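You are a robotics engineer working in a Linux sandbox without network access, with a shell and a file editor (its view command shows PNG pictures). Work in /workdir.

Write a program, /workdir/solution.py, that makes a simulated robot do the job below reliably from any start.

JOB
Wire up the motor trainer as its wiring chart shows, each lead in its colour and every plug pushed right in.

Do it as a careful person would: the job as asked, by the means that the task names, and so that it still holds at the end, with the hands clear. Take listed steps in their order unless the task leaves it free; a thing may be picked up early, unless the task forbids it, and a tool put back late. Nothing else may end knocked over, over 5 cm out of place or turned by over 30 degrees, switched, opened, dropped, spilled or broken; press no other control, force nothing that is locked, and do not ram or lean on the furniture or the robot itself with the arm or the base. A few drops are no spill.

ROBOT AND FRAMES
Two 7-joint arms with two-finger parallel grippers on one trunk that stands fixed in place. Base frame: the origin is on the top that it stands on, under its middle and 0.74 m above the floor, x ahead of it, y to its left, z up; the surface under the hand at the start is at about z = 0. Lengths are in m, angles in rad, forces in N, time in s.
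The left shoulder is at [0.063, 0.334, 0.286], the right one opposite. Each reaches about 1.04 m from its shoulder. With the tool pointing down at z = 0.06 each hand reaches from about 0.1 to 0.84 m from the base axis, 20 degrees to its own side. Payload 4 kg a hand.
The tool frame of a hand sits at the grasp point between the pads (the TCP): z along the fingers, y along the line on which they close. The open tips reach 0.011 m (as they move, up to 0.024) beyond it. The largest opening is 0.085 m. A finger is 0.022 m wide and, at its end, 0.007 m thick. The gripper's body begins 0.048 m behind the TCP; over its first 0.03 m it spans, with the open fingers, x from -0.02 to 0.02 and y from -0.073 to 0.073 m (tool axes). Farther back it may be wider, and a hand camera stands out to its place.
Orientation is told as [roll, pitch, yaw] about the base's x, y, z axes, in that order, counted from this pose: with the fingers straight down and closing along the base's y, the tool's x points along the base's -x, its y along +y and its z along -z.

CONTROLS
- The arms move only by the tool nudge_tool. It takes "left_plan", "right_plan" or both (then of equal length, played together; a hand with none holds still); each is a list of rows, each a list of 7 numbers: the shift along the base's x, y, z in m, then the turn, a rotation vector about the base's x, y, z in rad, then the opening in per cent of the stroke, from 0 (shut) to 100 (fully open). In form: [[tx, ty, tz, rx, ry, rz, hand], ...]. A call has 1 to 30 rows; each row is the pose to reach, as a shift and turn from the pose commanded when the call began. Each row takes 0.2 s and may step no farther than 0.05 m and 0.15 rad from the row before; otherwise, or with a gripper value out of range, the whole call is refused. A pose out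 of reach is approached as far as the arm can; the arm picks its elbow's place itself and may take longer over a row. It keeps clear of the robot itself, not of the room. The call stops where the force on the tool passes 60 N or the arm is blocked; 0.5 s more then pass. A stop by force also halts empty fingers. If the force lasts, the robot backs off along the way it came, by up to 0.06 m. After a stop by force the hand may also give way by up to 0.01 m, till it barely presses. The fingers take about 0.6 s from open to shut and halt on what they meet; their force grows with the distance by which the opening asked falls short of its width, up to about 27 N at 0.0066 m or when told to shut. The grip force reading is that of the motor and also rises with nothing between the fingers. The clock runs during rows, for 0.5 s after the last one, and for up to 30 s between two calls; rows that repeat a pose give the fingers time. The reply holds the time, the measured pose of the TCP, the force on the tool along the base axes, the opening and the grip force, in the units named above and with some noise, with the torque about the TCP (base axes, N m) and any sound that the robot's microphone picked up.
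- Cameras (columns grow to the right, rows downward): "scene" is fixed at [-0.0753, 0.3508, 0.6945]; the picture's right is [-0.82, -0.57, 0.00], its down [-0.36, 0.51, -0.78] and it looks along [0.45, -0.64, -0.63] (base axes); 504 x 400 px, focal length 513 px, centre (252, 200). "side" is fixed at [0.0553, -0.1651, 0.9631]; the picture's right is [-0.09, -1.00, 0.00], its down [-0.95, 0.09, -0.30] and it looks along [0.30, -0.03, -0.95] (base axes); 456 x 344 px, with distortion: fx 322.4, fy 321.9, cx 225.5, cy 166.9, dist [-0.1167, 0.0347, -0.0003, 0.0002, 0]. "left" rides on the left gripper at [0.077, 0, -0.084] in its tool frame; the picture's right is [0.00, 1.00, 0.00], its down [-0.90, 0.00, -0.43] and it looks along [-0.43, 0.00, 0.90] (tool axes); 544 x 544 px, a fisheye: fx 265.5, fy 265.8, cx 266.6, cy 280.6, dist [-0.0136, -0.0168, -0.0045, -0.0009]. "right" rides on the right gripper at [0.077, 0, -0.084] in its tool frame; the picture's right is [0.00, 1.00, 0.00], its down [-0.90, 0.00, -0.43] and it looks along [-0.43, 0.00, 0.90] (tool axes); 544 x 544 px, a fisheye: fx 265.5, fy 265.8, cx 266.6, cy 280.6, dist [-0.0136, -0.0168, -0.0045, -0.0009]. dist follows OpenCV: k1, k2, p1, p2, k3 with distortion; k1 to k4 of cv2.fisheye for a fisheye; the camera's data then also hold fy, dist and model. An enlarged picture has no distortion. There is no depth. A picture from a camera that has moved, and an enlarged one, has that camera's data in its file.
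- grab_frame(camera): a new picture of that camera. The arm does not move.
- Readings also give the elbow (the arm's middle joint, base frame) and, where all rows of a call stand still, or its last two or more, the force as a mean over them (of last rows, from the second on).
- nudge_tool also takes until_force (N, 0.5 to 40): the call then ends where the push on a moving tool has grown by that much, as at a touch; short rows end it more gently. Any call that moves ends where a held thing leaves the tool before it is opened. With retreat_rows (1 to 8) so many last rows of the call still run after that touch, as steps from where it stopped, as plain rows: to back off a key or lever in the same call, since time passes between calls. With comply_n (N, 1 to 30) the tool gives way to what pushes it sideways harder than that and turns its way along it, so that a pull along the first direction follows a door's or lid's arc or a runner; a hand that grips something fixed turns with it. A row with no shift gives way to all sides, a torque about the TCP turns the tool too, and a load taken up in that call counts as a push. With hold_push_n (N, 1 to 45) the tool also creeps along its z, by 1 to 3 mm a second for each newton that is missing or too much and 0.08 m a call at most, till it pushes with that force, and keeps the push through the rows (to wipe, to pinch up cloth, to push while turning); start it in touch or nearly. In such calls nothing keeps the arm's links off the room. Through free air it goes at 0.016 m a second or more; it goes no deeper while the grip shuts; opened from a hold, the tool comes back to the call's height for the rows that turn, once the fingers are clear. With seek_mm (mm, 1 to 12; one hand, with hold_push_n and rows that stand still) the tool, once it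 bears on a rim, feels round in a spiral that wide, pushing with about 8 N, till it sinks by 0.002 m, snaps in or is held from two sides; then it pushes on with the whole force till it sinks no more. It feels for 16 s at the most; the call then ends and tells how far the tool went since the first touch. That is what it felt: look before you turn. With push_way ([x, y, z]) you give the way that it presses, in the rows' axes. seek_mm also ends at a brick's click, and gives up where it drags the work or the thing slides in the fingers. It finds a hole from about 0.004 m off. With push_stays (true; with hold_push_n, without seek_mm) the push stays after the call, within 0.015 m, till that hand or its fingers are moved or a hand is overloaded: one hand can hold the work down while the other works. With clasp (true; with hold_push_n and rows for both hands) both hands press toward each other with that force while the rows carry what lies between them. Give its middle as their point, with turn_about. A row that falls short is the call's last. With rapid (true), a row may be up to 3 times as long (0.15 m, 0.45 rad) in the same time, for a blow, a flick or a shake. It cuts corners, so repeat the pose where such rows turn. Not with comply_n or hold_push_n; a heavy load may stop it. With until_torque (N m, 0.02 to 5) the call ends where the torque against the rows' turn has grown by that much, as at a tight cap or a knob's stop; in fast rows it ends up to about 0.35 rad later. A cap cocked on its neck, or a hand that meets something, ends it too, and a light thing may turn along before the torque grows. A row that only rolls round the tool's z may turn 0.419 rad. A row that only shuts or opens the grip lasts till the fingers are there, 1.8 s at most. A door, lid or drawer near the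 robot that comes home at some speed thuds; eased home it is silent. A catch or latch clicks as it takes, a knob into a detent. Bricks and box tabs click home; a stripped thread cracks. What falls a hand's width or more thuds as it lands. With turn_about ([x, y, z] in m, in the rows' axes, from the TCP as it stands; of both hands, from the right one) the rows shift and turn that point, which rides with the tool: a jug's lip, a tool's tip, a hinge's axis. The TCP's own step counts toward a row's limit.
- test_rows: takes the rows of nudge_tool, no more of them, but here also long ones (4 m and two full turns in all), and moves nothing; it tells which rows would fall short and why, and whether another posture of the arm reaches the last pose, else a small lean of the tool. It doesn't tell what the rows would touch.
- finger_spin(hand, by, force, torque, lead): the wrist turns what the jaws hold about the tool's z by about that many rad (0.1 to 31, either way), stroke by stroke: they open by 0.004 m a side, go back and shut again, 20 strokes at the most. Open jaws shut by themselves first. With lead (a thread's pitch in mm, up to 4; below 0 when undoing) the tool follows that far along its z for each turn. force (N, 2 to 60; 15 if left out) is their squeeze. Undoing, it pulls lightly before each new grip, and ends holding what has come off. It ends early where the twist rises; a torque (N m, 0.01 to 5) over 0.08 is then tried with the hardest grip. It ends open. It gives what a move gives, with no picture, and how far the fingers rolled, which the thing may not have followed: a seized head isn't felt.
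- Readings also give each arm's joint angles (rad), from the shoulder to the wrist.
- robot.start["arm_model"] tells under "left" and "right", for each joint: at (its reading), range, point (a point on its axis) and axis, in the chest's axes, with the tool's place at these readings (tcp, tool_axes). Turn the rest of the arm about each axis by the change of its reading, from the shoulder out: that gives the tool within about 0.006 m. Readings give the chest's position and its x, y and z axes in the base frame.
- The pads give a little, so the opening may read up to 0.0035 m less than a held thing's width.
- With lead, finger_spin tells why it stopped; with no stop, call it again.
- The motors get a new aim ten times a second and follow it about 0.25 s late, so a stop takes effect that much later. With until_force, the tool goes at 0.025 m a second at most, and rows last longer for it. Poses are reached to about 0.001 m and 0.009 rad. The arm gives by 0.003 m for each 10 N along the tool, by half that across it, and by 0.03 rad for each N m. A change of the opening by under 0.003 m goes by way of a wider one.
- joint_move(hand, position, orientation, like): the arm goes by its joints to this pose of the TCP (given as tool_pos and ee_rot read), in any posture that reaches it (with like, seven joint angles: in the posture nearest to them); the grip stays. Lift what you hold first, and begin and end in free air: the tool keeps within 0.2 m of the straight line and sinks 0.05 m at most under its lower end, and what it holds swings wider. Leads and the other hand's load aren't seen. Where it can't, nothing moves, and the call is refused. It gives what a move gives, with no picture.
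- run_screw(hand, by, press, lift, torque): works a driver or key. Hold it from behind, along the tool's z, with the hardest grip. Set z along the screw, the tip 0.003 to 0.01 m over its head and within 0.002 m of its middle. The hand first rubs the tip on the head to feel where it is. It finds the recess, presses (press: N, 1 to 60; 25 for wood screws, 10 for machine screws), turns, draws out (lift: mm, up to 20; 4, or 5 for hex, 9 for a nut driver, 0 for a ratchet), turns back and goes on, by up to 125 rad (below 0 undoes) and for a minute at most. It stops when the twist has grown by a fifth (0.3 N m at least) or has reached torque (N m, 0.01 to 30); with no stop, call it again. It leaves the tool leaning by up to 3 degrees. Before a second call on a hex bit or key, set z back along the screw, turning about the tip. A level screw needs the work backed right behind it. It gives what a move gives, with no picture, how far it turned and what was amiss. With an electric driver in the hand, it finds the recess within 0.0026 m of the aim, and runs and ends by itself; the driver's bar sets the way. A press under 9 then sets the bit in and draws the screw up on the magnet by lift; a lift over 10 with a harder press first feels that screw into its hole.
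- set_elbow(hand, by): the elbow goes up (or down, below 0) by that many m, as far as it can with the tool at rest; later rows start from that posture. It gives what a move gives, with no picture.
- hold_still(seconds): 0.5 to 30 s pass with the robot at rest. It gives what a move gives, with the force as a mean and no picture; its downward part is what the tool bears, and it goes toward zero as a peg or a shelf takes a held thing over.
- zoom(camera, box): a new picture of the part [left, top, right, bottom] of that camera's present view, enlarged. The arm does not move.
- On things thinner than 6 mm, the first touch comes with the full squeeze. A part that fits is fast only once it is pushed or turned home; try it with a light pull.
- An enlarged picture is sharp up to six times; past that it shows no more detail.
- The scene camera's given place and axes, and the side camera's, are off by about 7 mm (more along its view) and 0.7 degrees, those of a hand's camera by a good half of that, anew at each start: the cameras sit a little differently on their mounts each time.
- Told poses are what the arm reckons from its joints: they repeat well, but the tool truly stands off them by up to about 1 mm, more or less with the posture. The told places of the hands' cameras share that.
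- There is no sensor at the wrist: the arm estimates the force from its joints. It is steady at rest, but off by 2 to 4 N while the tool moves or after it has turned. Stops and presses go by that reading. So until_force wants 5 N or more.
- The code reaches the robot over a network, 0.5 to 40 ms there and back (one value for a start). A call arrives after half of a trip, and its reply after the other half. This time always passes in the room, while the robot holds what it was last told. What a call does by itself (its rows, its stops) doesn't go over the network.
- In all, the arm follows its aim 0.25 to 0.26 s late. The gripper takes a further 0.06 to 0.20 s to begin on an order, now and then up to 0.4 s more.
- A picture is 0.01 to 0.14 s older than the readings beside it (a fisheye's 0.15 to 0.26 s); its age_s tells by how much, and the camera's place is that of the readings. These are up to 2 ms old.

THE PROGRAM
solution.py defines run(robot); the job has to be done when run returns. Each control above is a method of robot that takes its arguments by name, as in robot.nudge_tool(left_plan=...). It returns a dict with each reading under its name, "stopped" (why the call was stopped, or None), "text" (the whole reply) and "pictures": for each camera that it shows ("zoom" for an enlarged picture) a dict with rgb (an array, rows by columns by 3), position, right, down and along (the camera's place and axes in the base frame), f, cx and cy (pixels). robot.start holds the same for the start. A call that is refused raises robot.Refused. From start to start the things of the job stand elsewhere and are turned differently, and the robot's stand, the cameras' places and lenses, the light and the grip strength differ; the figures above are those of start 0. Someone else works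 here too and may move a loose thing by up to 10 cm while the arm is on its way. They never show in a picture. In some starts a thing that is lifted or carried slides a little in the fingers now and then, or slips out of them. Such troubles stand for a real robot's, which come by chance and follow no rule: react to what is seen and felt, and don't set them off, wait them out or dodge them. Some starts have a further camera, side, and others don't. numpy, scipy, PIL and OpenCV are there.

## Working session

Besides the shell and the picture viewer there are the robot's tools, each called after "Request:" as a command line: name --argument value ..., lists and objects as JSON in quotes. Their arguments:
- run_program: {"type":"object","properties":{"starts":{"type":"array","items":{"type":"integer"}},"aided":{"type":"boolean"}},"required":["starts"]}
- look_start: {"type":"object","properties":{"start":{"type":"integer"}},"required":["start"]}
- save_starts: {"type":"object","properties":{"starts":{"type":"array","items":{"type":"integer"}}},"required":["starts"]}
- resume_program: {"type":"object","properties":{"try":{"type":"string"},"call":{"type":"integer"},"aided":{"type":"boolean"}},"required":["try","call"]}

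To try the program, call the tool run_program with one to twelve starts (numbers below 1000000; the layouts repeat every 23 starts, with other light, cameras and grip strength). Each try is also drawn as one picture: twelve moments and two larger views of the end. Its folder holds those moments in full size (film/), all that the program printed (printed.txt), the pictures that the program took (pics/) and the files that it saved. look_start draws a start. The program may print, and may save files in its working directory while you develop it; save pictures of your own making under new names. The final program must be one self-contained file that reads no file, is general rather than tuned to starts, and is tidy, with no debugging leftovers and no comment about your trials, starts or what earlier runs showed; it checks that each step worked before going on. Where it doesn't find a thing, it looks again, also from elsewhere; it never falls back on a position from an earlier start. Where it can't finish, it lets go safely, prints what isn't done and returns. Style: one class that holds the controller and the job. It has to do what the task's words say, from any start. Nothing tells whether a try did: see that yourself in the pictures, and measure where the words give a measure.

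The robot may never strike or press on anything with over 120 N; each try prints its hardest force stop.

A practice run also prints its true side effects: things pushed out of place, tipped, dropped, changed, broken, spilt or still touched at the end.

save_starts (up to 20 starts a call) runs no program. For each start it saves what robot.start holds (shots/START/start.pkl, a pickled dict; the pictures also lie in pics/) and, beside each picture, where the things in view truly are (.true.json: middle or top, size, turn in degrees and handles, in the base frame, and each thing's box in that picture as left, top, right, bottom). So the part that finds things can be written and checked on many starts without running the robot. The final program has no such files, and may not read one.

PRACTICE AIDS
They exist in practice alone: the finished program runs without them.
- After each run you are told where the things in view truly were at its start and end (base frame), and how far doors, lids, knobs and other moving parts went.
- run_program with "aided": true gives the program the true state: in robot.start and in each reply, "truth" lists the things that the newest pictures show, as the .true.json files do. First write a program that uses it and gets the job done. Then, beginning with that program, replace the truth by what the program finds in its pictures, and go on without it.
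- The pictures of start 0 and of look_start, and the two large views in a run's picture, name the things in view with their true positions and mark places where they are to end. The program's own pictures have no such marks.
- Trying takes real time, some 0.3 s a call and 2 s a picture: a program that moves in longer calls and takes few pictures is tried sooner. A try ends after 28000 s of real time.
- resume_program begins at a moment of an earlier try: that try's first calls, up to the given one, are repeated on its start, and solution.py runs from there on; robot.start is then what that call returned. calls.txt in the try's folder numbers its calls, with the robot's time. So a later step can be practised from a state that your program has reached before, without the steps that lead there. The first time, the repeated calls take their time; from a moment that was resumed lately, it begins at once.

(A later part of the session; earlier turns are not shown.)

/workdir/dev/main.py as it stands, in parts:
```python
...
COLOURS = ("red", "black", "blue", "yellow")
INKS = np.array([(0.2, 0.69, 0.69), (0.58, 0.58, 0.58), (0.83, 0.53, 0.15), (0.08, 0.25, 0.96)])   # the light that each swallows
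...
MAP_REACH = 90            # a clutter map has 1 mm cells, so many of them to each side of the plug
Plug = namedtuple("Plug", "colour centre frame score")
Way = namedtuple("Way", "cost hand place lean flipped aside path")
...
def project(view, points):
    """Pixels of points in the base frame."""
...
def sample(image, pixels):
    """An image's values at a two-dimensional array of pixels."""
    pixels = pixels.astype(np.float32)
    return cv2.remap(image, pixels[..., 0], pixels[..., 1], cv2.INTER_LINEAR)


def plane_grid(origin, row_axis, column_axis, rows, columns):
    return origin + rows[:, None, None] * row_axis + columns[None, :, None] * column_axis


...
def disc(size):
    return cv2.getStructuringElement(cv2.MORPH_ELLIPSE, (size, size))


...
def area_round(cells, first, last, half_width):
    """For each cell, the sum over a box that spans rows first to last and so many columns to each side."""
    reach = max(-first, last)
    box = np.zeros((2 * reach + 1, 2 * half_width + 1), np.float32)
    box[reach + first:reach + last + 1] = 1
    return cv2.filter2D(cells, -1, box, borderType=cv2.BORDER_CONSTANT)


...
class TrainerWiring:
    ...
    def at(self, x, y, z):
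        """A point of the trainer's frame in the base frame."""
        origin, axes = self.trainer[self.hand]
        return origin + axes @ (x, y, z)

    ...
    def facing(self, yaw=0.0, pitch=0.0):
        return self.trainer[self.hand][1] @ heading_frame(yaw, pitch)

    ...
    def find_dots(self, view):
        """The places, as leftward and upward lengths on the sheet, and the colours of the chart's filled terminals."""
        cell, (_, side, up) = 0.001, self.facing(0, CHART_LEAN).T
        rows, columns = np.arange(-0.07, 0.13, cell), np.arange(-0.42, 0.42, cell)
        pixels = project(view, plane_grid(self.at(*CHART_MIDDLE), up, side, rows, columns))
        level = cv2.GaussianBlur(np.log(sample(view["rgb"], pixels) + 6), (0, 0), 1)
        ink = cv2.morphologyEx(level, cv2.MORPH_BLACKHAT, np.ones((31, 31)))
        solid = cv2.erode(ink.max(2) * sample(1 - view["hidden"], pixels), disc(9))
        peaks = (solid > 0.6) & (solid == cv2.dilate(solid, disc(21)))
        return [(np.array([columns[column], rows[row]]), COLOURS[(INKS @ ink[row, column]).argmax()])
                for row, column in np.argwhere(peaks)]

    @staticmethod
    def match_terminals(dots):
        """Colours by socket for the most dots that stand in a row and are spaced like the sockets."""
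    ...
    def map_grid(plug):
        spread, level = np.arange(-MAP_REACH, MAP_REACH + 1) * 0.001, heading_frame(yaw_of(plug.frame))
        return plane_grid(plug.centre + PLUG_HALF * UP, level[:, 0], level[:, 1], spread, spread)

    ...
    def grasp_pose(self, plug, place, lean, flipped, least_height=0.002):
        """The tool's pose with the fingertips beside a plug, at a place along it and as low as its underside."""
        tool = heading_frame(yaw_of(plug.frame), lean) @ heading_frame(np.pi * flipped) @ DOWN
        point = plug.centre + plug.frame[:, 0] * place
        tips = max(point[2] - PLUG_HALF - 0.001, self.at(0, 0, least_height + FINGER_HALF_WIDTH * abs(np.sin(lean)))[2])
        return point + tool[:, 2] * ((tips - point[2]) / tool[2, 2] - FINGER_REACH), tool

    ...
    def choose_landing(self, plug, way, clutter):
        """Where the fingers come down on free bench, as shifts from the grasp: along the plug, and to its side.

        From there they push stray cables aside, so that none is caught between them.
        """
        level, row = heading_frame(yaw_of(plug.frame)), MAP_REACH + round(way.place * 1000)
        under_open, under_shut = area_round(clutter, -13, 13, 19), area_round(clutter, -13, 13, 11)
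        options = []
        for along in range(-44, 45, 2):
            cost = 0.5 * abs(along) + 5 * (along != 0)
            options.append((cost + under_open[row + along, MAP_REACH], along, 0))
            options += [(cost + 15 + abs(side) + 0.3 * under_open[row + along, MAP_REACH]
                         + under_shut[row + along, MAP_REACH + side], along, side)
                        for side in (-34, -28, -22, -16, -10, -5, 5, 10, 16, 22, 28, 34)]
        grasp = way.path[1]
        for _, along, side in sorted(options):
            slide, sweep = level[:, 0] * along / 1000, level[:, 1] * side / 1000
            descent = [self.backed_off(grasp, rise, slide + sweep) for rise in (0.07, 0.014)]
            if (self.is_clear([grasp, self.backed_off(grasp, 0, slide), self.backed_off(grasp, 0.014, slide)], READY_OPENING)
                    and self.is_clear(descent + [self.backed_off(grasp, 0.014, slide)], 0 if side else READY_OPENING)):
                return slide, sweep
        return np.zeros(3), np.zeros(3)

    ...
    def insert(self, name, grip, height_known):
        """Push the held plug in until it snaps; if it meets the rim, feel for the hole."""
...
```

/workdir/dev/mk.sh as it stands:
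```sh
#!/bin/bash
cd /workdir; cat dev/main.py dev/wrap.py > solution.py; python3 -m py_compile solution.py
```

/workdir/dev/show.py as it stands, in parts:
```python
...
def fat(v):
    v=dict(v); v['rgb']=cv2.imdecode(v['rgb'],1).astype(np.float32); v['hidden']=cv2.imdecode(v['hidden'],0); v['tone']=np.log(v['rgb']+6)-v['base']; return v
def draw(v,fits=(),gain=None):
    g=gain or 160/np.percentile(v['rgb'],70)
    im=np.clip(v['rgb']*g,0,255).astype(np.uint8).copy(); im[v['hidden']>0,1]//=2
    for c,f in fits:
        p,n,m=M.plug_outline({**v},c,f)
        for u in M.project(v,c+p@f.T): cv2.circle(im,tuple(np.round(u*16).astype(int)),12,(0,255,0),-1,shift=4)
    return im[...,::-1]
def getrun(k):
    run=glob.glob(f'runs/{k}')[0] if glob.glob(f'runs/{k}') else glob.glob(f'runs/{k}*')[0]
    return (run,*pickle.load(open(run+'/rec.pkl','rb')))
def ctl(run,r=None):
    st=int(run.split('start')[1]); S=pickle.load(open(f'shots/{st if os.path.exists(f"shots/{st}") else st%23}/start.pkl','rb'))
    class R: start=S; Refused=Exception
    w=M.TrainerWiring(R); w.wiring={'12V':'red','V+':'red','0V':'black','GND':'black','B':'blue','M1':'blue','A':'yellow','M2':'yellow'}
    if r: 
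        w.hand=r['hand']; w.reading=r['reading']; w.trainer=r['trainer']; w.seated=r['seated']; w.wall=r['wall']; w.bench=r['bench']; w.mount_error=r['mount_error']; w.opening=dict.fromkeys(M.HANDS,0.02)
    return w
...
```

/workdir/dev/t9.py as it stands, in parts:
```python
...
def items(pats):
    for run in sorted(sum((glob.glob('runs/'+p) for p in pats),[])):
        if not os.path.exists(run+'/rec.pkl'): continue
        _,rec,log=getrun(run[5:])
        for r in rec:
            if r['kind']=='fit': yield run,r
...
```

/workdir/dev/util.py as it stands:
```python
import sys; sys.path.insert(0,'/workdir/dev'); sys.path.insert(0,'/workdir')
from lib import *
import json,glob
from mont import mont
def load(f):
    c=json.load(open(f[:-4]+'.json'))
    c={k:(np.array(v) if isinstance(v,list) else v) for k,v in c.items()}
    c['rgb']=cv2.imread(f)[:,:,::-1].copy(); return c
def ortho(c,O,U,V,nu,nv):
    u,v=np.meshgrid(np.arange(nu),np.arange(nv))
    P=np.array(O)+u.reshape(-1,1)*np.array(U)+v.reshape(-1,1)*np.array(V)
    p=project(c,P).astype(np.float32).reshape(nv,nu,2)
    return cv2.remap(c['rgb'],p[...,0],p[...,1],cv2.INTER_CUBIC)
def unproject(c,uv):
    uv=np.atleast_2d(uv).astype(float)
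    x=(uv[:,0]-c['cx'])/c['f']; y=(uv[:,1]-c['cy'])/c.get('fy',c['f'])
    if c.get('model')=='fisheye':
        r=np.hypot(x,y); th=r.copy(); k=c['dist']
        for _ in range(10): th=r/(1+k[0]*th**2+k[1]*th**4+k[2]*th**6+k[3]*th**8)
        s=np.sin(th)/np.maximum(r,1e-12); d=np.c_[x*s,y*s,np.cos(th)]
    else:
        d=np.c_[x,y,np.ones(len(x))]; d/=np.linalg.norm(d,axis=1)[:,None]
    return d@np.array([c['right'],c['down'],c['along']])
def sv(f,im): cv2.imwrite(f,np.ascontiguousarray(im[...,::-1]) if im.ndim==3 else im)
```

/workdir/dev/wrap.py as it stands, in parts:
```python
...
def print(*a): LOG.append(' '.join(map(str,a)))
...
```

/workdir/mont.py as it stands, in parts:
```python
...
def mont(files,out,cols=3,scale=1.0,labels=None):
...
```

```bash
cd /workdir; rm -f v/a.png; grep -h dots runs/015*/log.txt | cut -c1-60 | sort | uniq -c; for s in 18 20; do grep -v '^   #' runs/015_start$s/log.txt | grep -v '  found\|socket\|depth' | cut -c1-170 | grep -B4 -A5 setback; done; python3 - <<'E'
import sys; sys.path.insert(0,'dev')
from show import *
ims=[];lab=[]
for run in sorted(glob.glob('runs/015*')):
    run,rec,log=getrun(run[5:])
    for r in [r for r in rec if r['kind']=='dots']:
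        w=ctl(run,r); v=fat(r['view'])
        cell, (_, side, up) = 0.001, w.facing(0, M.CHART_LEAN).T
        rows, columns = np.arange(-0.07, 0.13, cell), np.arange(-0.42, 0.42, cell)
        px=M.project(v, M.plane_grid(w.at(*M.CHART_MIDDLE), up, side, rows, columns))
        level = cv2.GaussianBlur(np.log(M.sample(v["rgb"], px) + 6), (0, 0), 1)
        ink = cv2.morphologyEx(level, cv2.MORPH_BLACKHAT, np.ones((31, 31))); solid = cv2.erode(ink.max(2) * M.sample(1 - v["hidden"], px), M.disc(9))
        im=M.sample(draw(v).copy(),px); o=[]
        for p,c in w.find_dots(v):
            i,j=int(round((p[1]+0.07)*1000)),int(round((p[0]+0.42)*1000)); cv2.circle(im,(j,i),11,(0,255,0)); k=ink[i,j]; cs=np.sort(M.INKS@k/np.linalg.norm(k))
            o.append(f"{c[:3]}{solid[i,j]:.1f}/{np.degrees(np.arccos(min(cs[-1],1))):.0f}/{np.degrees(np.arccos(cs[-2])):.0f}")
        print(run[5:],' '.join(sorted(o)))
        ims.append(im[::-1,::-1].copy()); lab.append(run[5:])
mont(ims[::2]+ims[-1:],'v/a.png',2,0.75,lab[::2]+lab[-1:])
E
```

```text
      8   dots 10 {'12V': 'red', '0V': 'black', 'V+': 'red', 'GND': 
      1   dots 11 {'12V': 'red', '0V': 'black', 'V+': 'red', 'GND': 
      1   dots 12 {'12V': 'red', '0V': 'black', 'V+': 'red', 'GND': 
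      3   dots 13 {'12V': 'red', '0V': 'black', 'V+': 'red', 'GND': 
      1   dots 15 {'12V': 'red', '0V': 'black', 'V+': 'red', 'GND': 
MOVE red [-35.0, 96.0] yaw -7 -> 12V hind 0.42 cost 5.41 ('left', -0.019, -0.15, False, 1.0) 0.2s
  fit1 red score 1.00 [-36.6, 94.9, 6.3] err [-0.1, 0.1, -0.7] yaw -9.1/-9.0 pitch 0.8/0 z [0.0, 0.014]
  fit2 red score 1.00 [-36.7, 94.9, 7.8] err [-0.2, 0.1, 0.7] yaw -9.1/-9.0 pitch 1.2/0 z [0.0, 0.014]
  WAY 5.22 ('left', -0.016, -0.15, False, 1.0) landing [0.0, 0.0]
setback: the red plug had to be set aside first
MOVE red [-80.0, 150.0] yaw 38 -> 12V hind 0.31 cost 0.07 ('left', -0.004, 0.0, False, None) 0.1s
  fit1 red score 1.00 [-83.0, 146.9, 7.0] err [0.4, 0.3, -0.0] yaw 33.6/33.0 pitch 0.3/0 z [0.0, 0.014]
  fit2 red score 0.99 [-82.8, 147.0, 8.1] err [0.7, 0.3, 1.1] yaw 33.5/33.0 pitch 0.2/0 z [0.0, 0.014]
  WAY 0.07 ('left', -0.004, 0.0, False, None) landing [0.0, 0.0]
  exit [0.0, 0.0]
MOVE black [-136.0, 129.0] yaw 8 -> GND hind 0.80 cost 0.09 ('left', -0.004, 0.0, False, None) 0.2s
  fit1 black score 0.86 [-136.8, 128.2, 5.0] err [1.4, -0.7, -2.1] yaw 8.8/8.0 pitch -0.4/0 z [0.001, 0.013]
  fit2 black score 0.84 [-136.7, 128.3, 7.1] err [1.6, -0.7, 0.1] yaw 9.0/8.0 pitch -1.0/0 z [0.001, 0.013]
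  WAY 0.45 ('left', -0.004, 0.0, False, None) landing [-36.0, -0.0]
setback: the fingers don't hold the black plug alone
MOVE black [-112.0, 137.0] yaw 15 -> GND hind 0.81 cost 0.09 ('left', -0.004, 0.0, False, None) 0.2s
  fit1 black score 1.00 [-114.0, 135.3, 4.8] err [1.2, -0.6, -2.3] yaw 13.1/13.0 pitch -0.7/0 z [0.001, 0.013]
  fit2 black score 0.95 [-114.1, 135.3, 8.0] err [1.1, -0.5, 0.9] yaw 13.2/13.0 pitch -0.1/0 z [0.001, 0.013]
  WAY 0.21 ('left', -0.004, 0.0, False, None) landing [14.0, -0.0]
  exit [0.0, 0.0]
015_start117 bla1.1/0/25 bla1.3/0/25 bla1.4/0/25 blu1.0/6/32 blu1.3/5/29 blu1.3/5/30 red1.2/8/28 red1.3/8/29 yel1.3/9/38 yel1.4/9/38
015_start117 bla1.0/0/24 bla1.1/0/24 bla1.3/0/25 blu1.0/6/32 blu1.3/5/29 blu1.3/5/29 red1.0/7/27 red1.2/8/29 yel1.2/9/38 yel1.4/9/38
015_start17 bla1.3/0/25 bla1.5/0/25 bla1.5/0/25 bla1.5/0/25 blu1.1/6/31 blu1.4/5/29 blu1.4/5/29 red1.4/8/30 red1.4/8/30 yel1.4/8/38 yel1.5/8/37
015_start17 bla1.2/0/26 bla1.5/0/25 bla1.5/0/25 blu1.2/6/32 blu1.4/5/29 blu1.4/5/29 red1.3/8/29 red1.5/8/29 yel1.4/8/37 yel1.5/8/37
015_start18 bla1.3/0/26 bla1.5/0/25 bla1.5/0/25 blu1.2/6/32 blu1.4/5/29 blu1.4/5/29 red1.4/8/29 red1.4/8/29 yel1.3/9/38 yel1.4/9/38
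015_start18 bla1.1/0/26 bla1.5/0/25 bla1.5/0/25 blu1.2/6/31 blu1.4/5/29 blu1.4/5/29 red1.3/8/29 red1.4/8/29 yel1.3/8/37 yel1.4/9/38
015_start19 bla1.3/0/25 bla1.4/0/25 bla1.4/0/25 bla1.4/0/25 bla1.5/0/25 blu1.1/6/31 blu1.3/5/29 blu1.4/5/29 red1.4/8/29 red1.4/8/29 yel0.7/10/40 yel1.3/9/38 yel1.4/9/38
015_start19 bla1.3/0/25 bla1.3/0/25 bla1.5/0/25 bla1.5/0/25 bla1.5/0/25 blu1.1/6/31 blu1.4/5/29 blu1.4/5/29 red1.4/8/29 red1.4/8/29 yel0.7/10/40 yel1.4/9/38 yel1.4/9/38
015_start20 bla1.0/0/25 bla1.4/0/25 bla1.5/0/25 blu1.1/6/32 blu1.3/5/29 blu1.3/5/30 red1.3/8/30 red1.4/8/29 yel1.3/9/38 yel1.4/9/38
015_start20 bla1.1/0/26 bla1.5/0/25 bla1.5/0/25 blu1.1/6/32 blu1.3/5/30 blu1.4/5/29 red1.2/8/29 red1.3/8/30 yel1.3/9/38 yel1.3/9/38
015_start21 bla1.4/0/26 bla1.5/0/25 bla1.5/0/25 bla1.5/0/25 bla1.5/0/25 bla1.5/0/25 bla1.5/0/25 blu1.2/6/31 blu1.4/5/29 blu1.4/5/29 red1.4/8/29 red1.4/8/29 yel0.6/10/39 yel1.3/9/38 yel1.4/9/38
015_start21 bla1.0/0/25 bla1.3/0/25 bla1.5/0/25 bla1.5/0/25 bla1.5/0/25 blu1.2/6/31 blu1.4/5/29 blu1.4/5/29 red1.3/8/29 red1.4/8/29 yel0.8/10/40 yel1.3/9/38 yel1.4/8/37
015_start22 bla1.3/0/26 bla1.5/0/25 bla1.5/0/25 bla1.5/0/25 bla1.5/0/25 blu1.2/6/32 blu1.4/5/29 blu1.4/5/30 red1.4/8/29 red1.4/8/29 yel1.3/9/38 yel1.4/9/38
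015_start22 bla1.3/0/26 bla1.5/0/25 bla1.5/0/25 blu1.2/6/32 blu1.4/5/29 blu1.4/5/30 red1.3/8/29 red1.4/8/29 yel1.4/9/38 yel1.4/9/38
```

View /workdir/v/a.png

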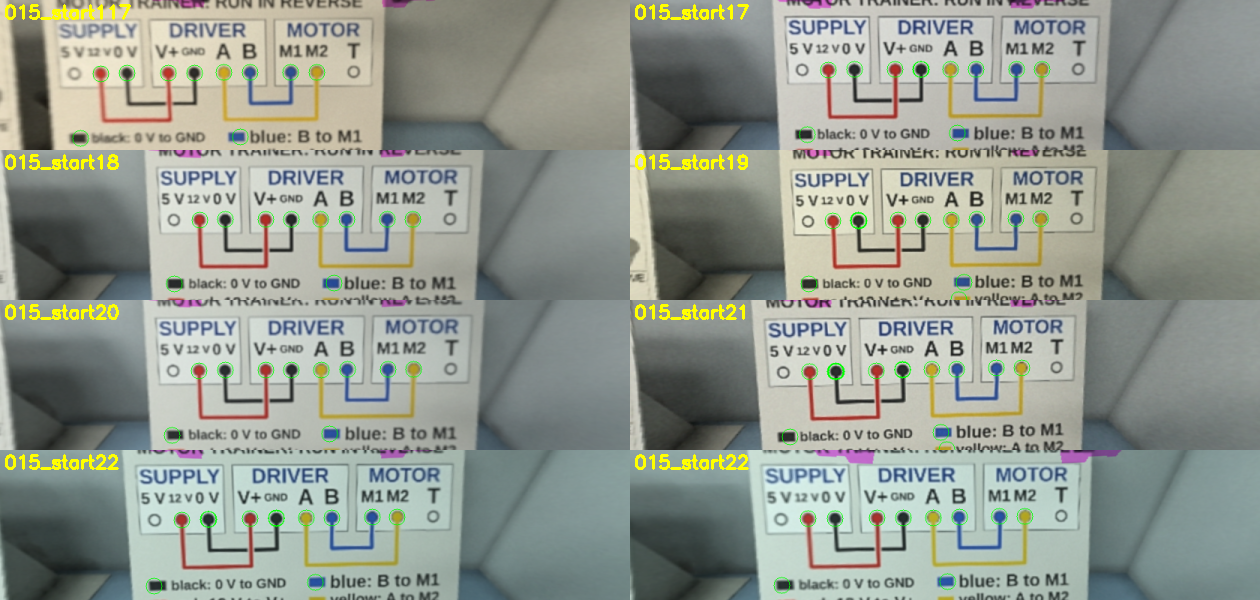

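```bash
cd /workdir; rm -f v/a.png; python3 - <<'E'
import sys; sys.path.insert(0,'dev')
from show import *
import re
ims=[];lab=[]
for run in sorted(glob.glob('runs/01[2345]*')):
    L=open(run+'/log.txt').read().split('\n'); n=0; items=[]
    for i,l in enumerate(L):
        m=re.match(r'   #(\d+)',l)
        if m: n=int(m.group(1))
        if l.startswith('  WAY') and not re.search(r'landing \[-?0.0, -?0.0\]',l):
            nxt=[x for x in L[i+1:] if x.startswith(('setback','the '))][0]
            items.append((n,l[l.index('('):],nxt))
    if not items: continue
    run,rec,log=getrun(run[5:])
    for n,l,nxt in items:
        print(run[5:],n,l,nxt[:50])
        R=[r for r in rec if r['n']==n]; c=[r for r in R if r['kind']=='clutter'][0]; f=[r for r in R if r['kind']=='fit'][0]
        w=ctl(run,c); v=fat(f['views'][0]); p=M.Plug(*c['plug'])
        im=cv2.resize(M.sample(draw(v).copy(),M.project(v,w.map_grid(p)))[::-1,::-1][30:-30,30:-30],(242,242),interpolation=cv2.INTER_CUBIC)
        ims.append(im); lab.append(run[13:]+l[l.index('landing')+7:].replace('.0','')+(' FAIL' if nxt.startswith('setback') else ''))
mont(ims,'v/a.png',6,1,lab)
E
```

```text
Traceback (most recent call last):
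  File "<stdin>", line 6, in <module>
FileNotFoundError: [Errno 2] No such file or directory: 'runs/012_start0/log.txt'
```

View /workdir/v/a.png

```text
The path /workdir/v/a.png does not exist. Please provide a valid path.
```

```bash
cd /workdir; cat > dev/t18.py <<'E'
"""t18.py GLOB [all]: top views of the picks with a shifted landing (or failed ones)"""
from show import *
import re
ims=[];lab=[]
for run in sorted(glob.glob('runs/'+sys.argv[1])):
    L=open(run+'/log.txt').read().split('\n'); n=0; items=[]
    for i,l in enumerate(L):
        m=re.match(r'   #(\d+)',l)
        if m: n=int(m.group(1))
        if l.startswith('  WAY'):
            nxt=[x for x in L[i+1:] if x.startswith(('setback','the '))][0]; fail=nxt.startswith('setback') and 'aside' not in nxt
            if fail or (len(sys.argv)>2 and not re.search(r'landing \[-?0.0, -?0.0\]',l)): items.append((n,l[l.index('('):],nxt,fail))
    if not items: continue
    run,rec,log=getrun(run[5:])
    for n,l,nxt,fail in items:
        print(run[5:],n,l,nxt[:50] if fail else '')
        R=[r for r in rec if r['n']==n]; c=[r for r in R if r['kind']=='clutter'][0]; f=[r for r in R if r['kind']=='fit'][0]
        w=ctl(run,c); v=fat(f['views'][0]); p=M.Plug(*c['plug'])
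        im=cv2.resize(M.sample(draw(v).copy(),M.project(v,w.map_grid(p)))[::-1,::-1][30:-30,30:-30],(242,242),interpolation=cv2.INTER_CUBIC)
        ims.append(im); lab.append(run[14:]+l[l.index('landing')+7:].replace('.0','')+(' FAIL' if fail else ''))
mont(ims,'v/a.png',6,1,lab)
E
python3 dev/t18.py '01[345]*' all
```

```text
013_start12 138 ('left', -0.004, 0.0, False, None) landing [0.0, 0.0] setback: the fingers don't hold the black plug alo
013_start12 178 ('left', -0.004, 0.0, False, None) landing [-0.0, -5.0] 
013_start13 184 ('left', -0.004, 0.0, False, None) landing [36.0, -0.0] setback: the fingers met something beside the plug
013_start13 222 ('left', -0.01, 0.0, False, None) landing [0.0, 10.0] setback: the fingers met something beside the plug
013_start13 242 ('right', -0.016, 0.0, False, None) landing [-0.0, 5.0] setback: the yellow plug didn't go into A
013_start16 207 ('left', -0.004, 0.0, False, None) landing [-44.0, -0.0] setback: the fingers don't hold the yellow plug al
013_start16 225 ('left', -0.004, 0.0, False, None) landing [18.0, -0.0] 
013_start9 161 ('left', -0.004, 0.0, False, None) landing [6.0, -0.0] 
014_start1 138 ('left', -0.004, 0.0, False, None) landing [-0.0, -5.0] 
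014_start5 161 ('left', -0.001, 0.0, False, None) landing [4.0, -0.0] setback: the fingers don't hold the black plug alo
014_start5 179 ('left', -0.007, 0.0, False, None) landing [10.0, -0.0] setback: the fingers don't hold the black plug alo
014_start5 197 ('left', -0.004, 0.0, False, None) landing [-0.0, -5.0] setback: the red plug isn't seen as it should lie 
014_start5 222 ('left', -0.01, 0.0, False, None) landing [-20.0, -0.0] 
014_start5 271 ('right', -0.031, 0.0, False, 1.0) landing [6.0, 0.0] 
014_start5 290 ('right', -0.007, 0.0, False, None) landing [0.0, 5.0] 
014_start6 163 ('right', -0.004, 0.0, False, None) landing [-22.0, -0.0] 
015_start17 144 ('left', -0.004, 0.0, False, None) landing [8.0, -0.0] 
015_start19 167 ('left', -0.004, 0.0, False, None) landing [22.0, -0.0] 
015_start19 191 ('left', -0.004, 0.0, False, None) landing [16.0, 0.0] 
015_start20 144 ('left', -0.004, 0.0, False, None) landing [-36.0, -0.0] setback: the fingers don't hold the black plug alo
015_start20 162 ('left', -0.004, 0.0, False, None) landing [14.0, -0.0] 
015_start22 98 ('left', -0.004, 0.0, False, None) landing [-16.0, -0.0] 
```

View /workdir/v/a.png

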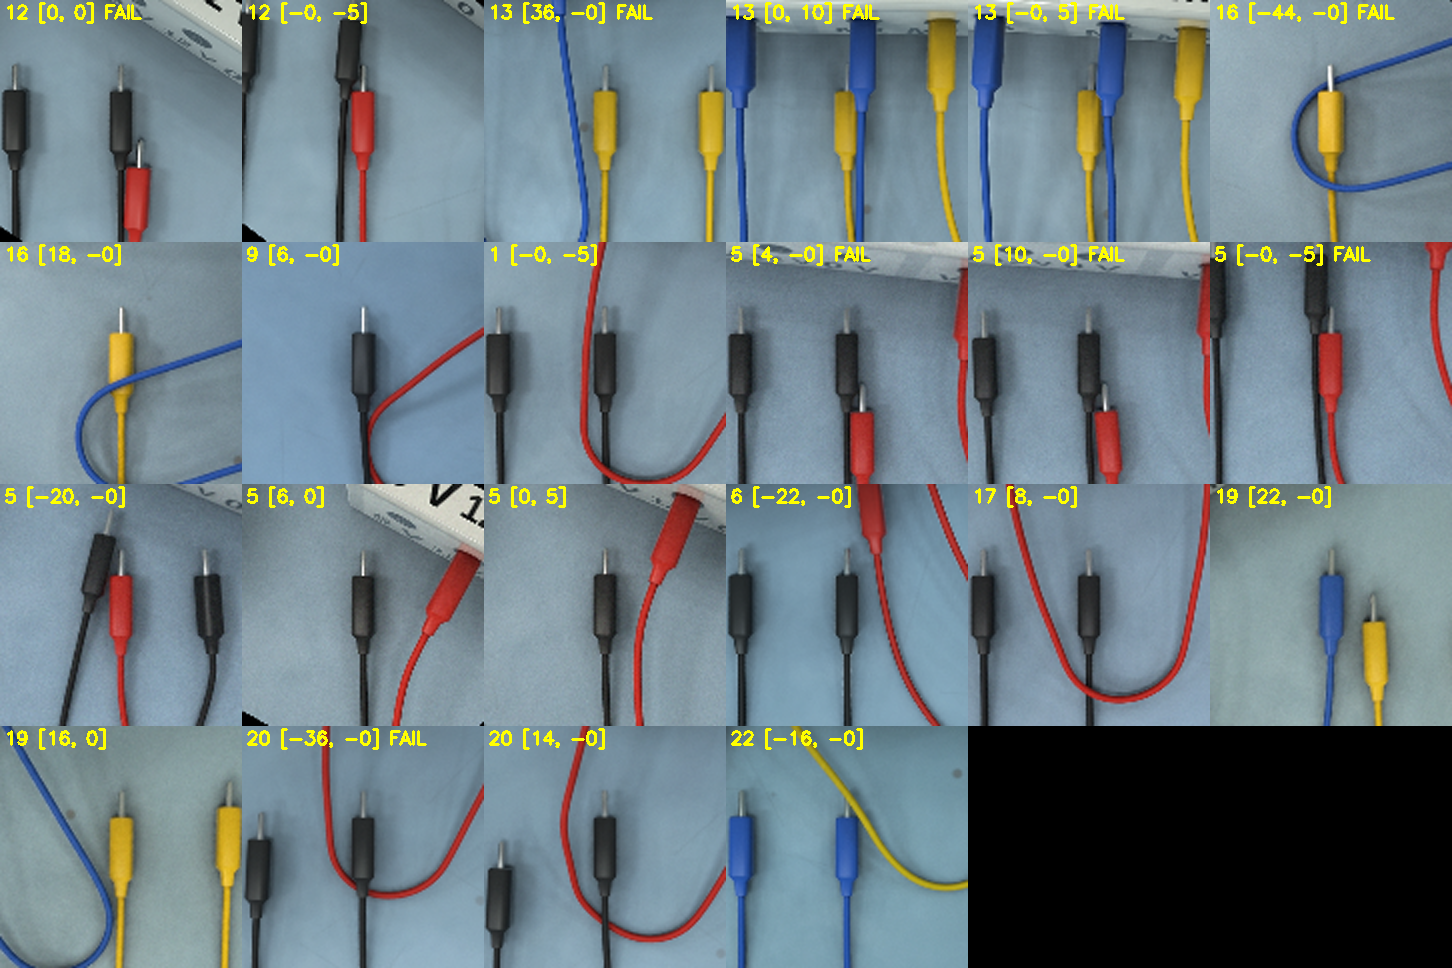

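```bash
cd /workdir; python3 - <<'E'
s=open('dev/main.py').read()
def rep(a,b,n=1):
    global s
    assert s.count(a)==n,(s.count(a),a)
    s=s.replace(a,b)
rep('''        under_open, under_shut = area_round(clutter, -13, 13, 19), area_round(clutter, -13, 13, 11)
        options = []
        for along in range(-44, 45, 2):
            cost = 0.5 * abs(along) + 5 * (along != 0)
''','''        under_open = 0.6 * area_round(clutter, -13, 13, 13) + 0.4 * area_round(clutter, -13, 13, 19)
        under_shut, across_plug = area_round(clutter, -13, 13, 11), clutter[:, MAP_REACH - 10:MAP_REACH + 11].sum(1)
        options = []
        for along in range(-44, 45, 2):
            cost = 0.5 * abs(along) + 5 * (along != 0) + across_plug[row + along + 13:row + 13].sum()   # shoved against its tail
''')
rep('''        solid = cv2.erode(ink.max(2) * sample(1 - view["hidden"], pixels), disc(9))
        peaks = (solid > 0.6) & (solid == cv2.dilate(solid, disc(21)))
        return [(np.array([columns[column], rows[row]]), COLOURS[(INKS @ ink[row, column]).argmax()])
                for row, column in np.argwhere(peaks)]
''','''        solid = cv2.GaussianBlur(cv2.erode(ink.max(2) * sample(1 - view["hidden"], pixels), disc(9)), (0, 0), 1)
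        peaks = np.argwhere((solid > 0.6) & (solid == cv2.dilate(solid, disc(21))))
        return [(np.array([columns[column], rows[row]]), COLOURS[(INKS @ ink[row, column]).argmax()]) for row, column in peaks[:80]]
''')
open('dev/main.py','w').write(s)
E
python3 - <<'E'
import sys; sys.path.insert(0,'dev')
from show import *
import re
for run in sorted(glob.glob('runs/015*')):
    run,rec,log=getrun(run[5:])
    for r in [r for r in rec if r['kind']=='dots']:
        w=ctl(run,r); v=fat(r['view']); d=w.find_dots(v); print(len(d),w.match_terminals(d)==w.wiring,end='; ')
print()
for run in sorted(glob.glob('runs/01[345]*')):
    L=open(run+'/log.txt').read().split('\n'); n=0; items=[]
    for i,l in enumerate(L):
        m=re.match(r'   #(\d+)',l)
        if m: n=int(m.group(1))
        if l.startswith('  WAY'): items.append((n,l))
    run,rec,log=getrun(run[5:])
    for n,l in items:
        c=[r for r in rec if r['n']==n and r['kind']=='clutter'][0]; w=ctl(run,c); p=M.Plug(*c['plug'])
        h,place,lean,fl,aside=eval(l[l.index('('):l.index(')')+1]); g=w.grasp_pose(p,place,lean,fl)
        a,b=w.choose_landing(p,M.Way(0,h,place,lean,fl,aside,[g,g]),c['clutter']); new=np.round(p.frame.T@(a+b)*1000)[:2]; old=np.array(eval(l[l.index('landing')+8:]))
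        if abs(new-old).max()>1: print(run[5:],n,old,new)
E
```

```text
10 True; 10 True; 10 True; 10 True; 10 True; 10 True; 10 True; 11 True; 10 True; 10 True; 10 True; 11 True; 10 True; 10 True; 
013_start16 207 [-44.  -0.] [ 0. -5.]
013_start16 225 [18. -0.] [16. -0.]
014_start5 222 [-20.  -0.] [-16.  -0.]
014_start5 271 [6. 0.] [0. 0.]
014_start6 163 [-22.  -0.] [-18.  -0.]
015_start17 144 [ 8. -0.] [0. 0.]
015_start19 191 [16.  0.] [14.  0.]
015_start20 144 [-36.  -0.] [ 8. -5.]
015_start20 162 [14. -0.] [12. -0.]
015_start22 98 [-16.  -0.] [-14.  -0.]
```

```bash
cd /workdir; bash dev/mk.sh; cp dev/main.py dev/main_016.py
```

```text
(no output)
```

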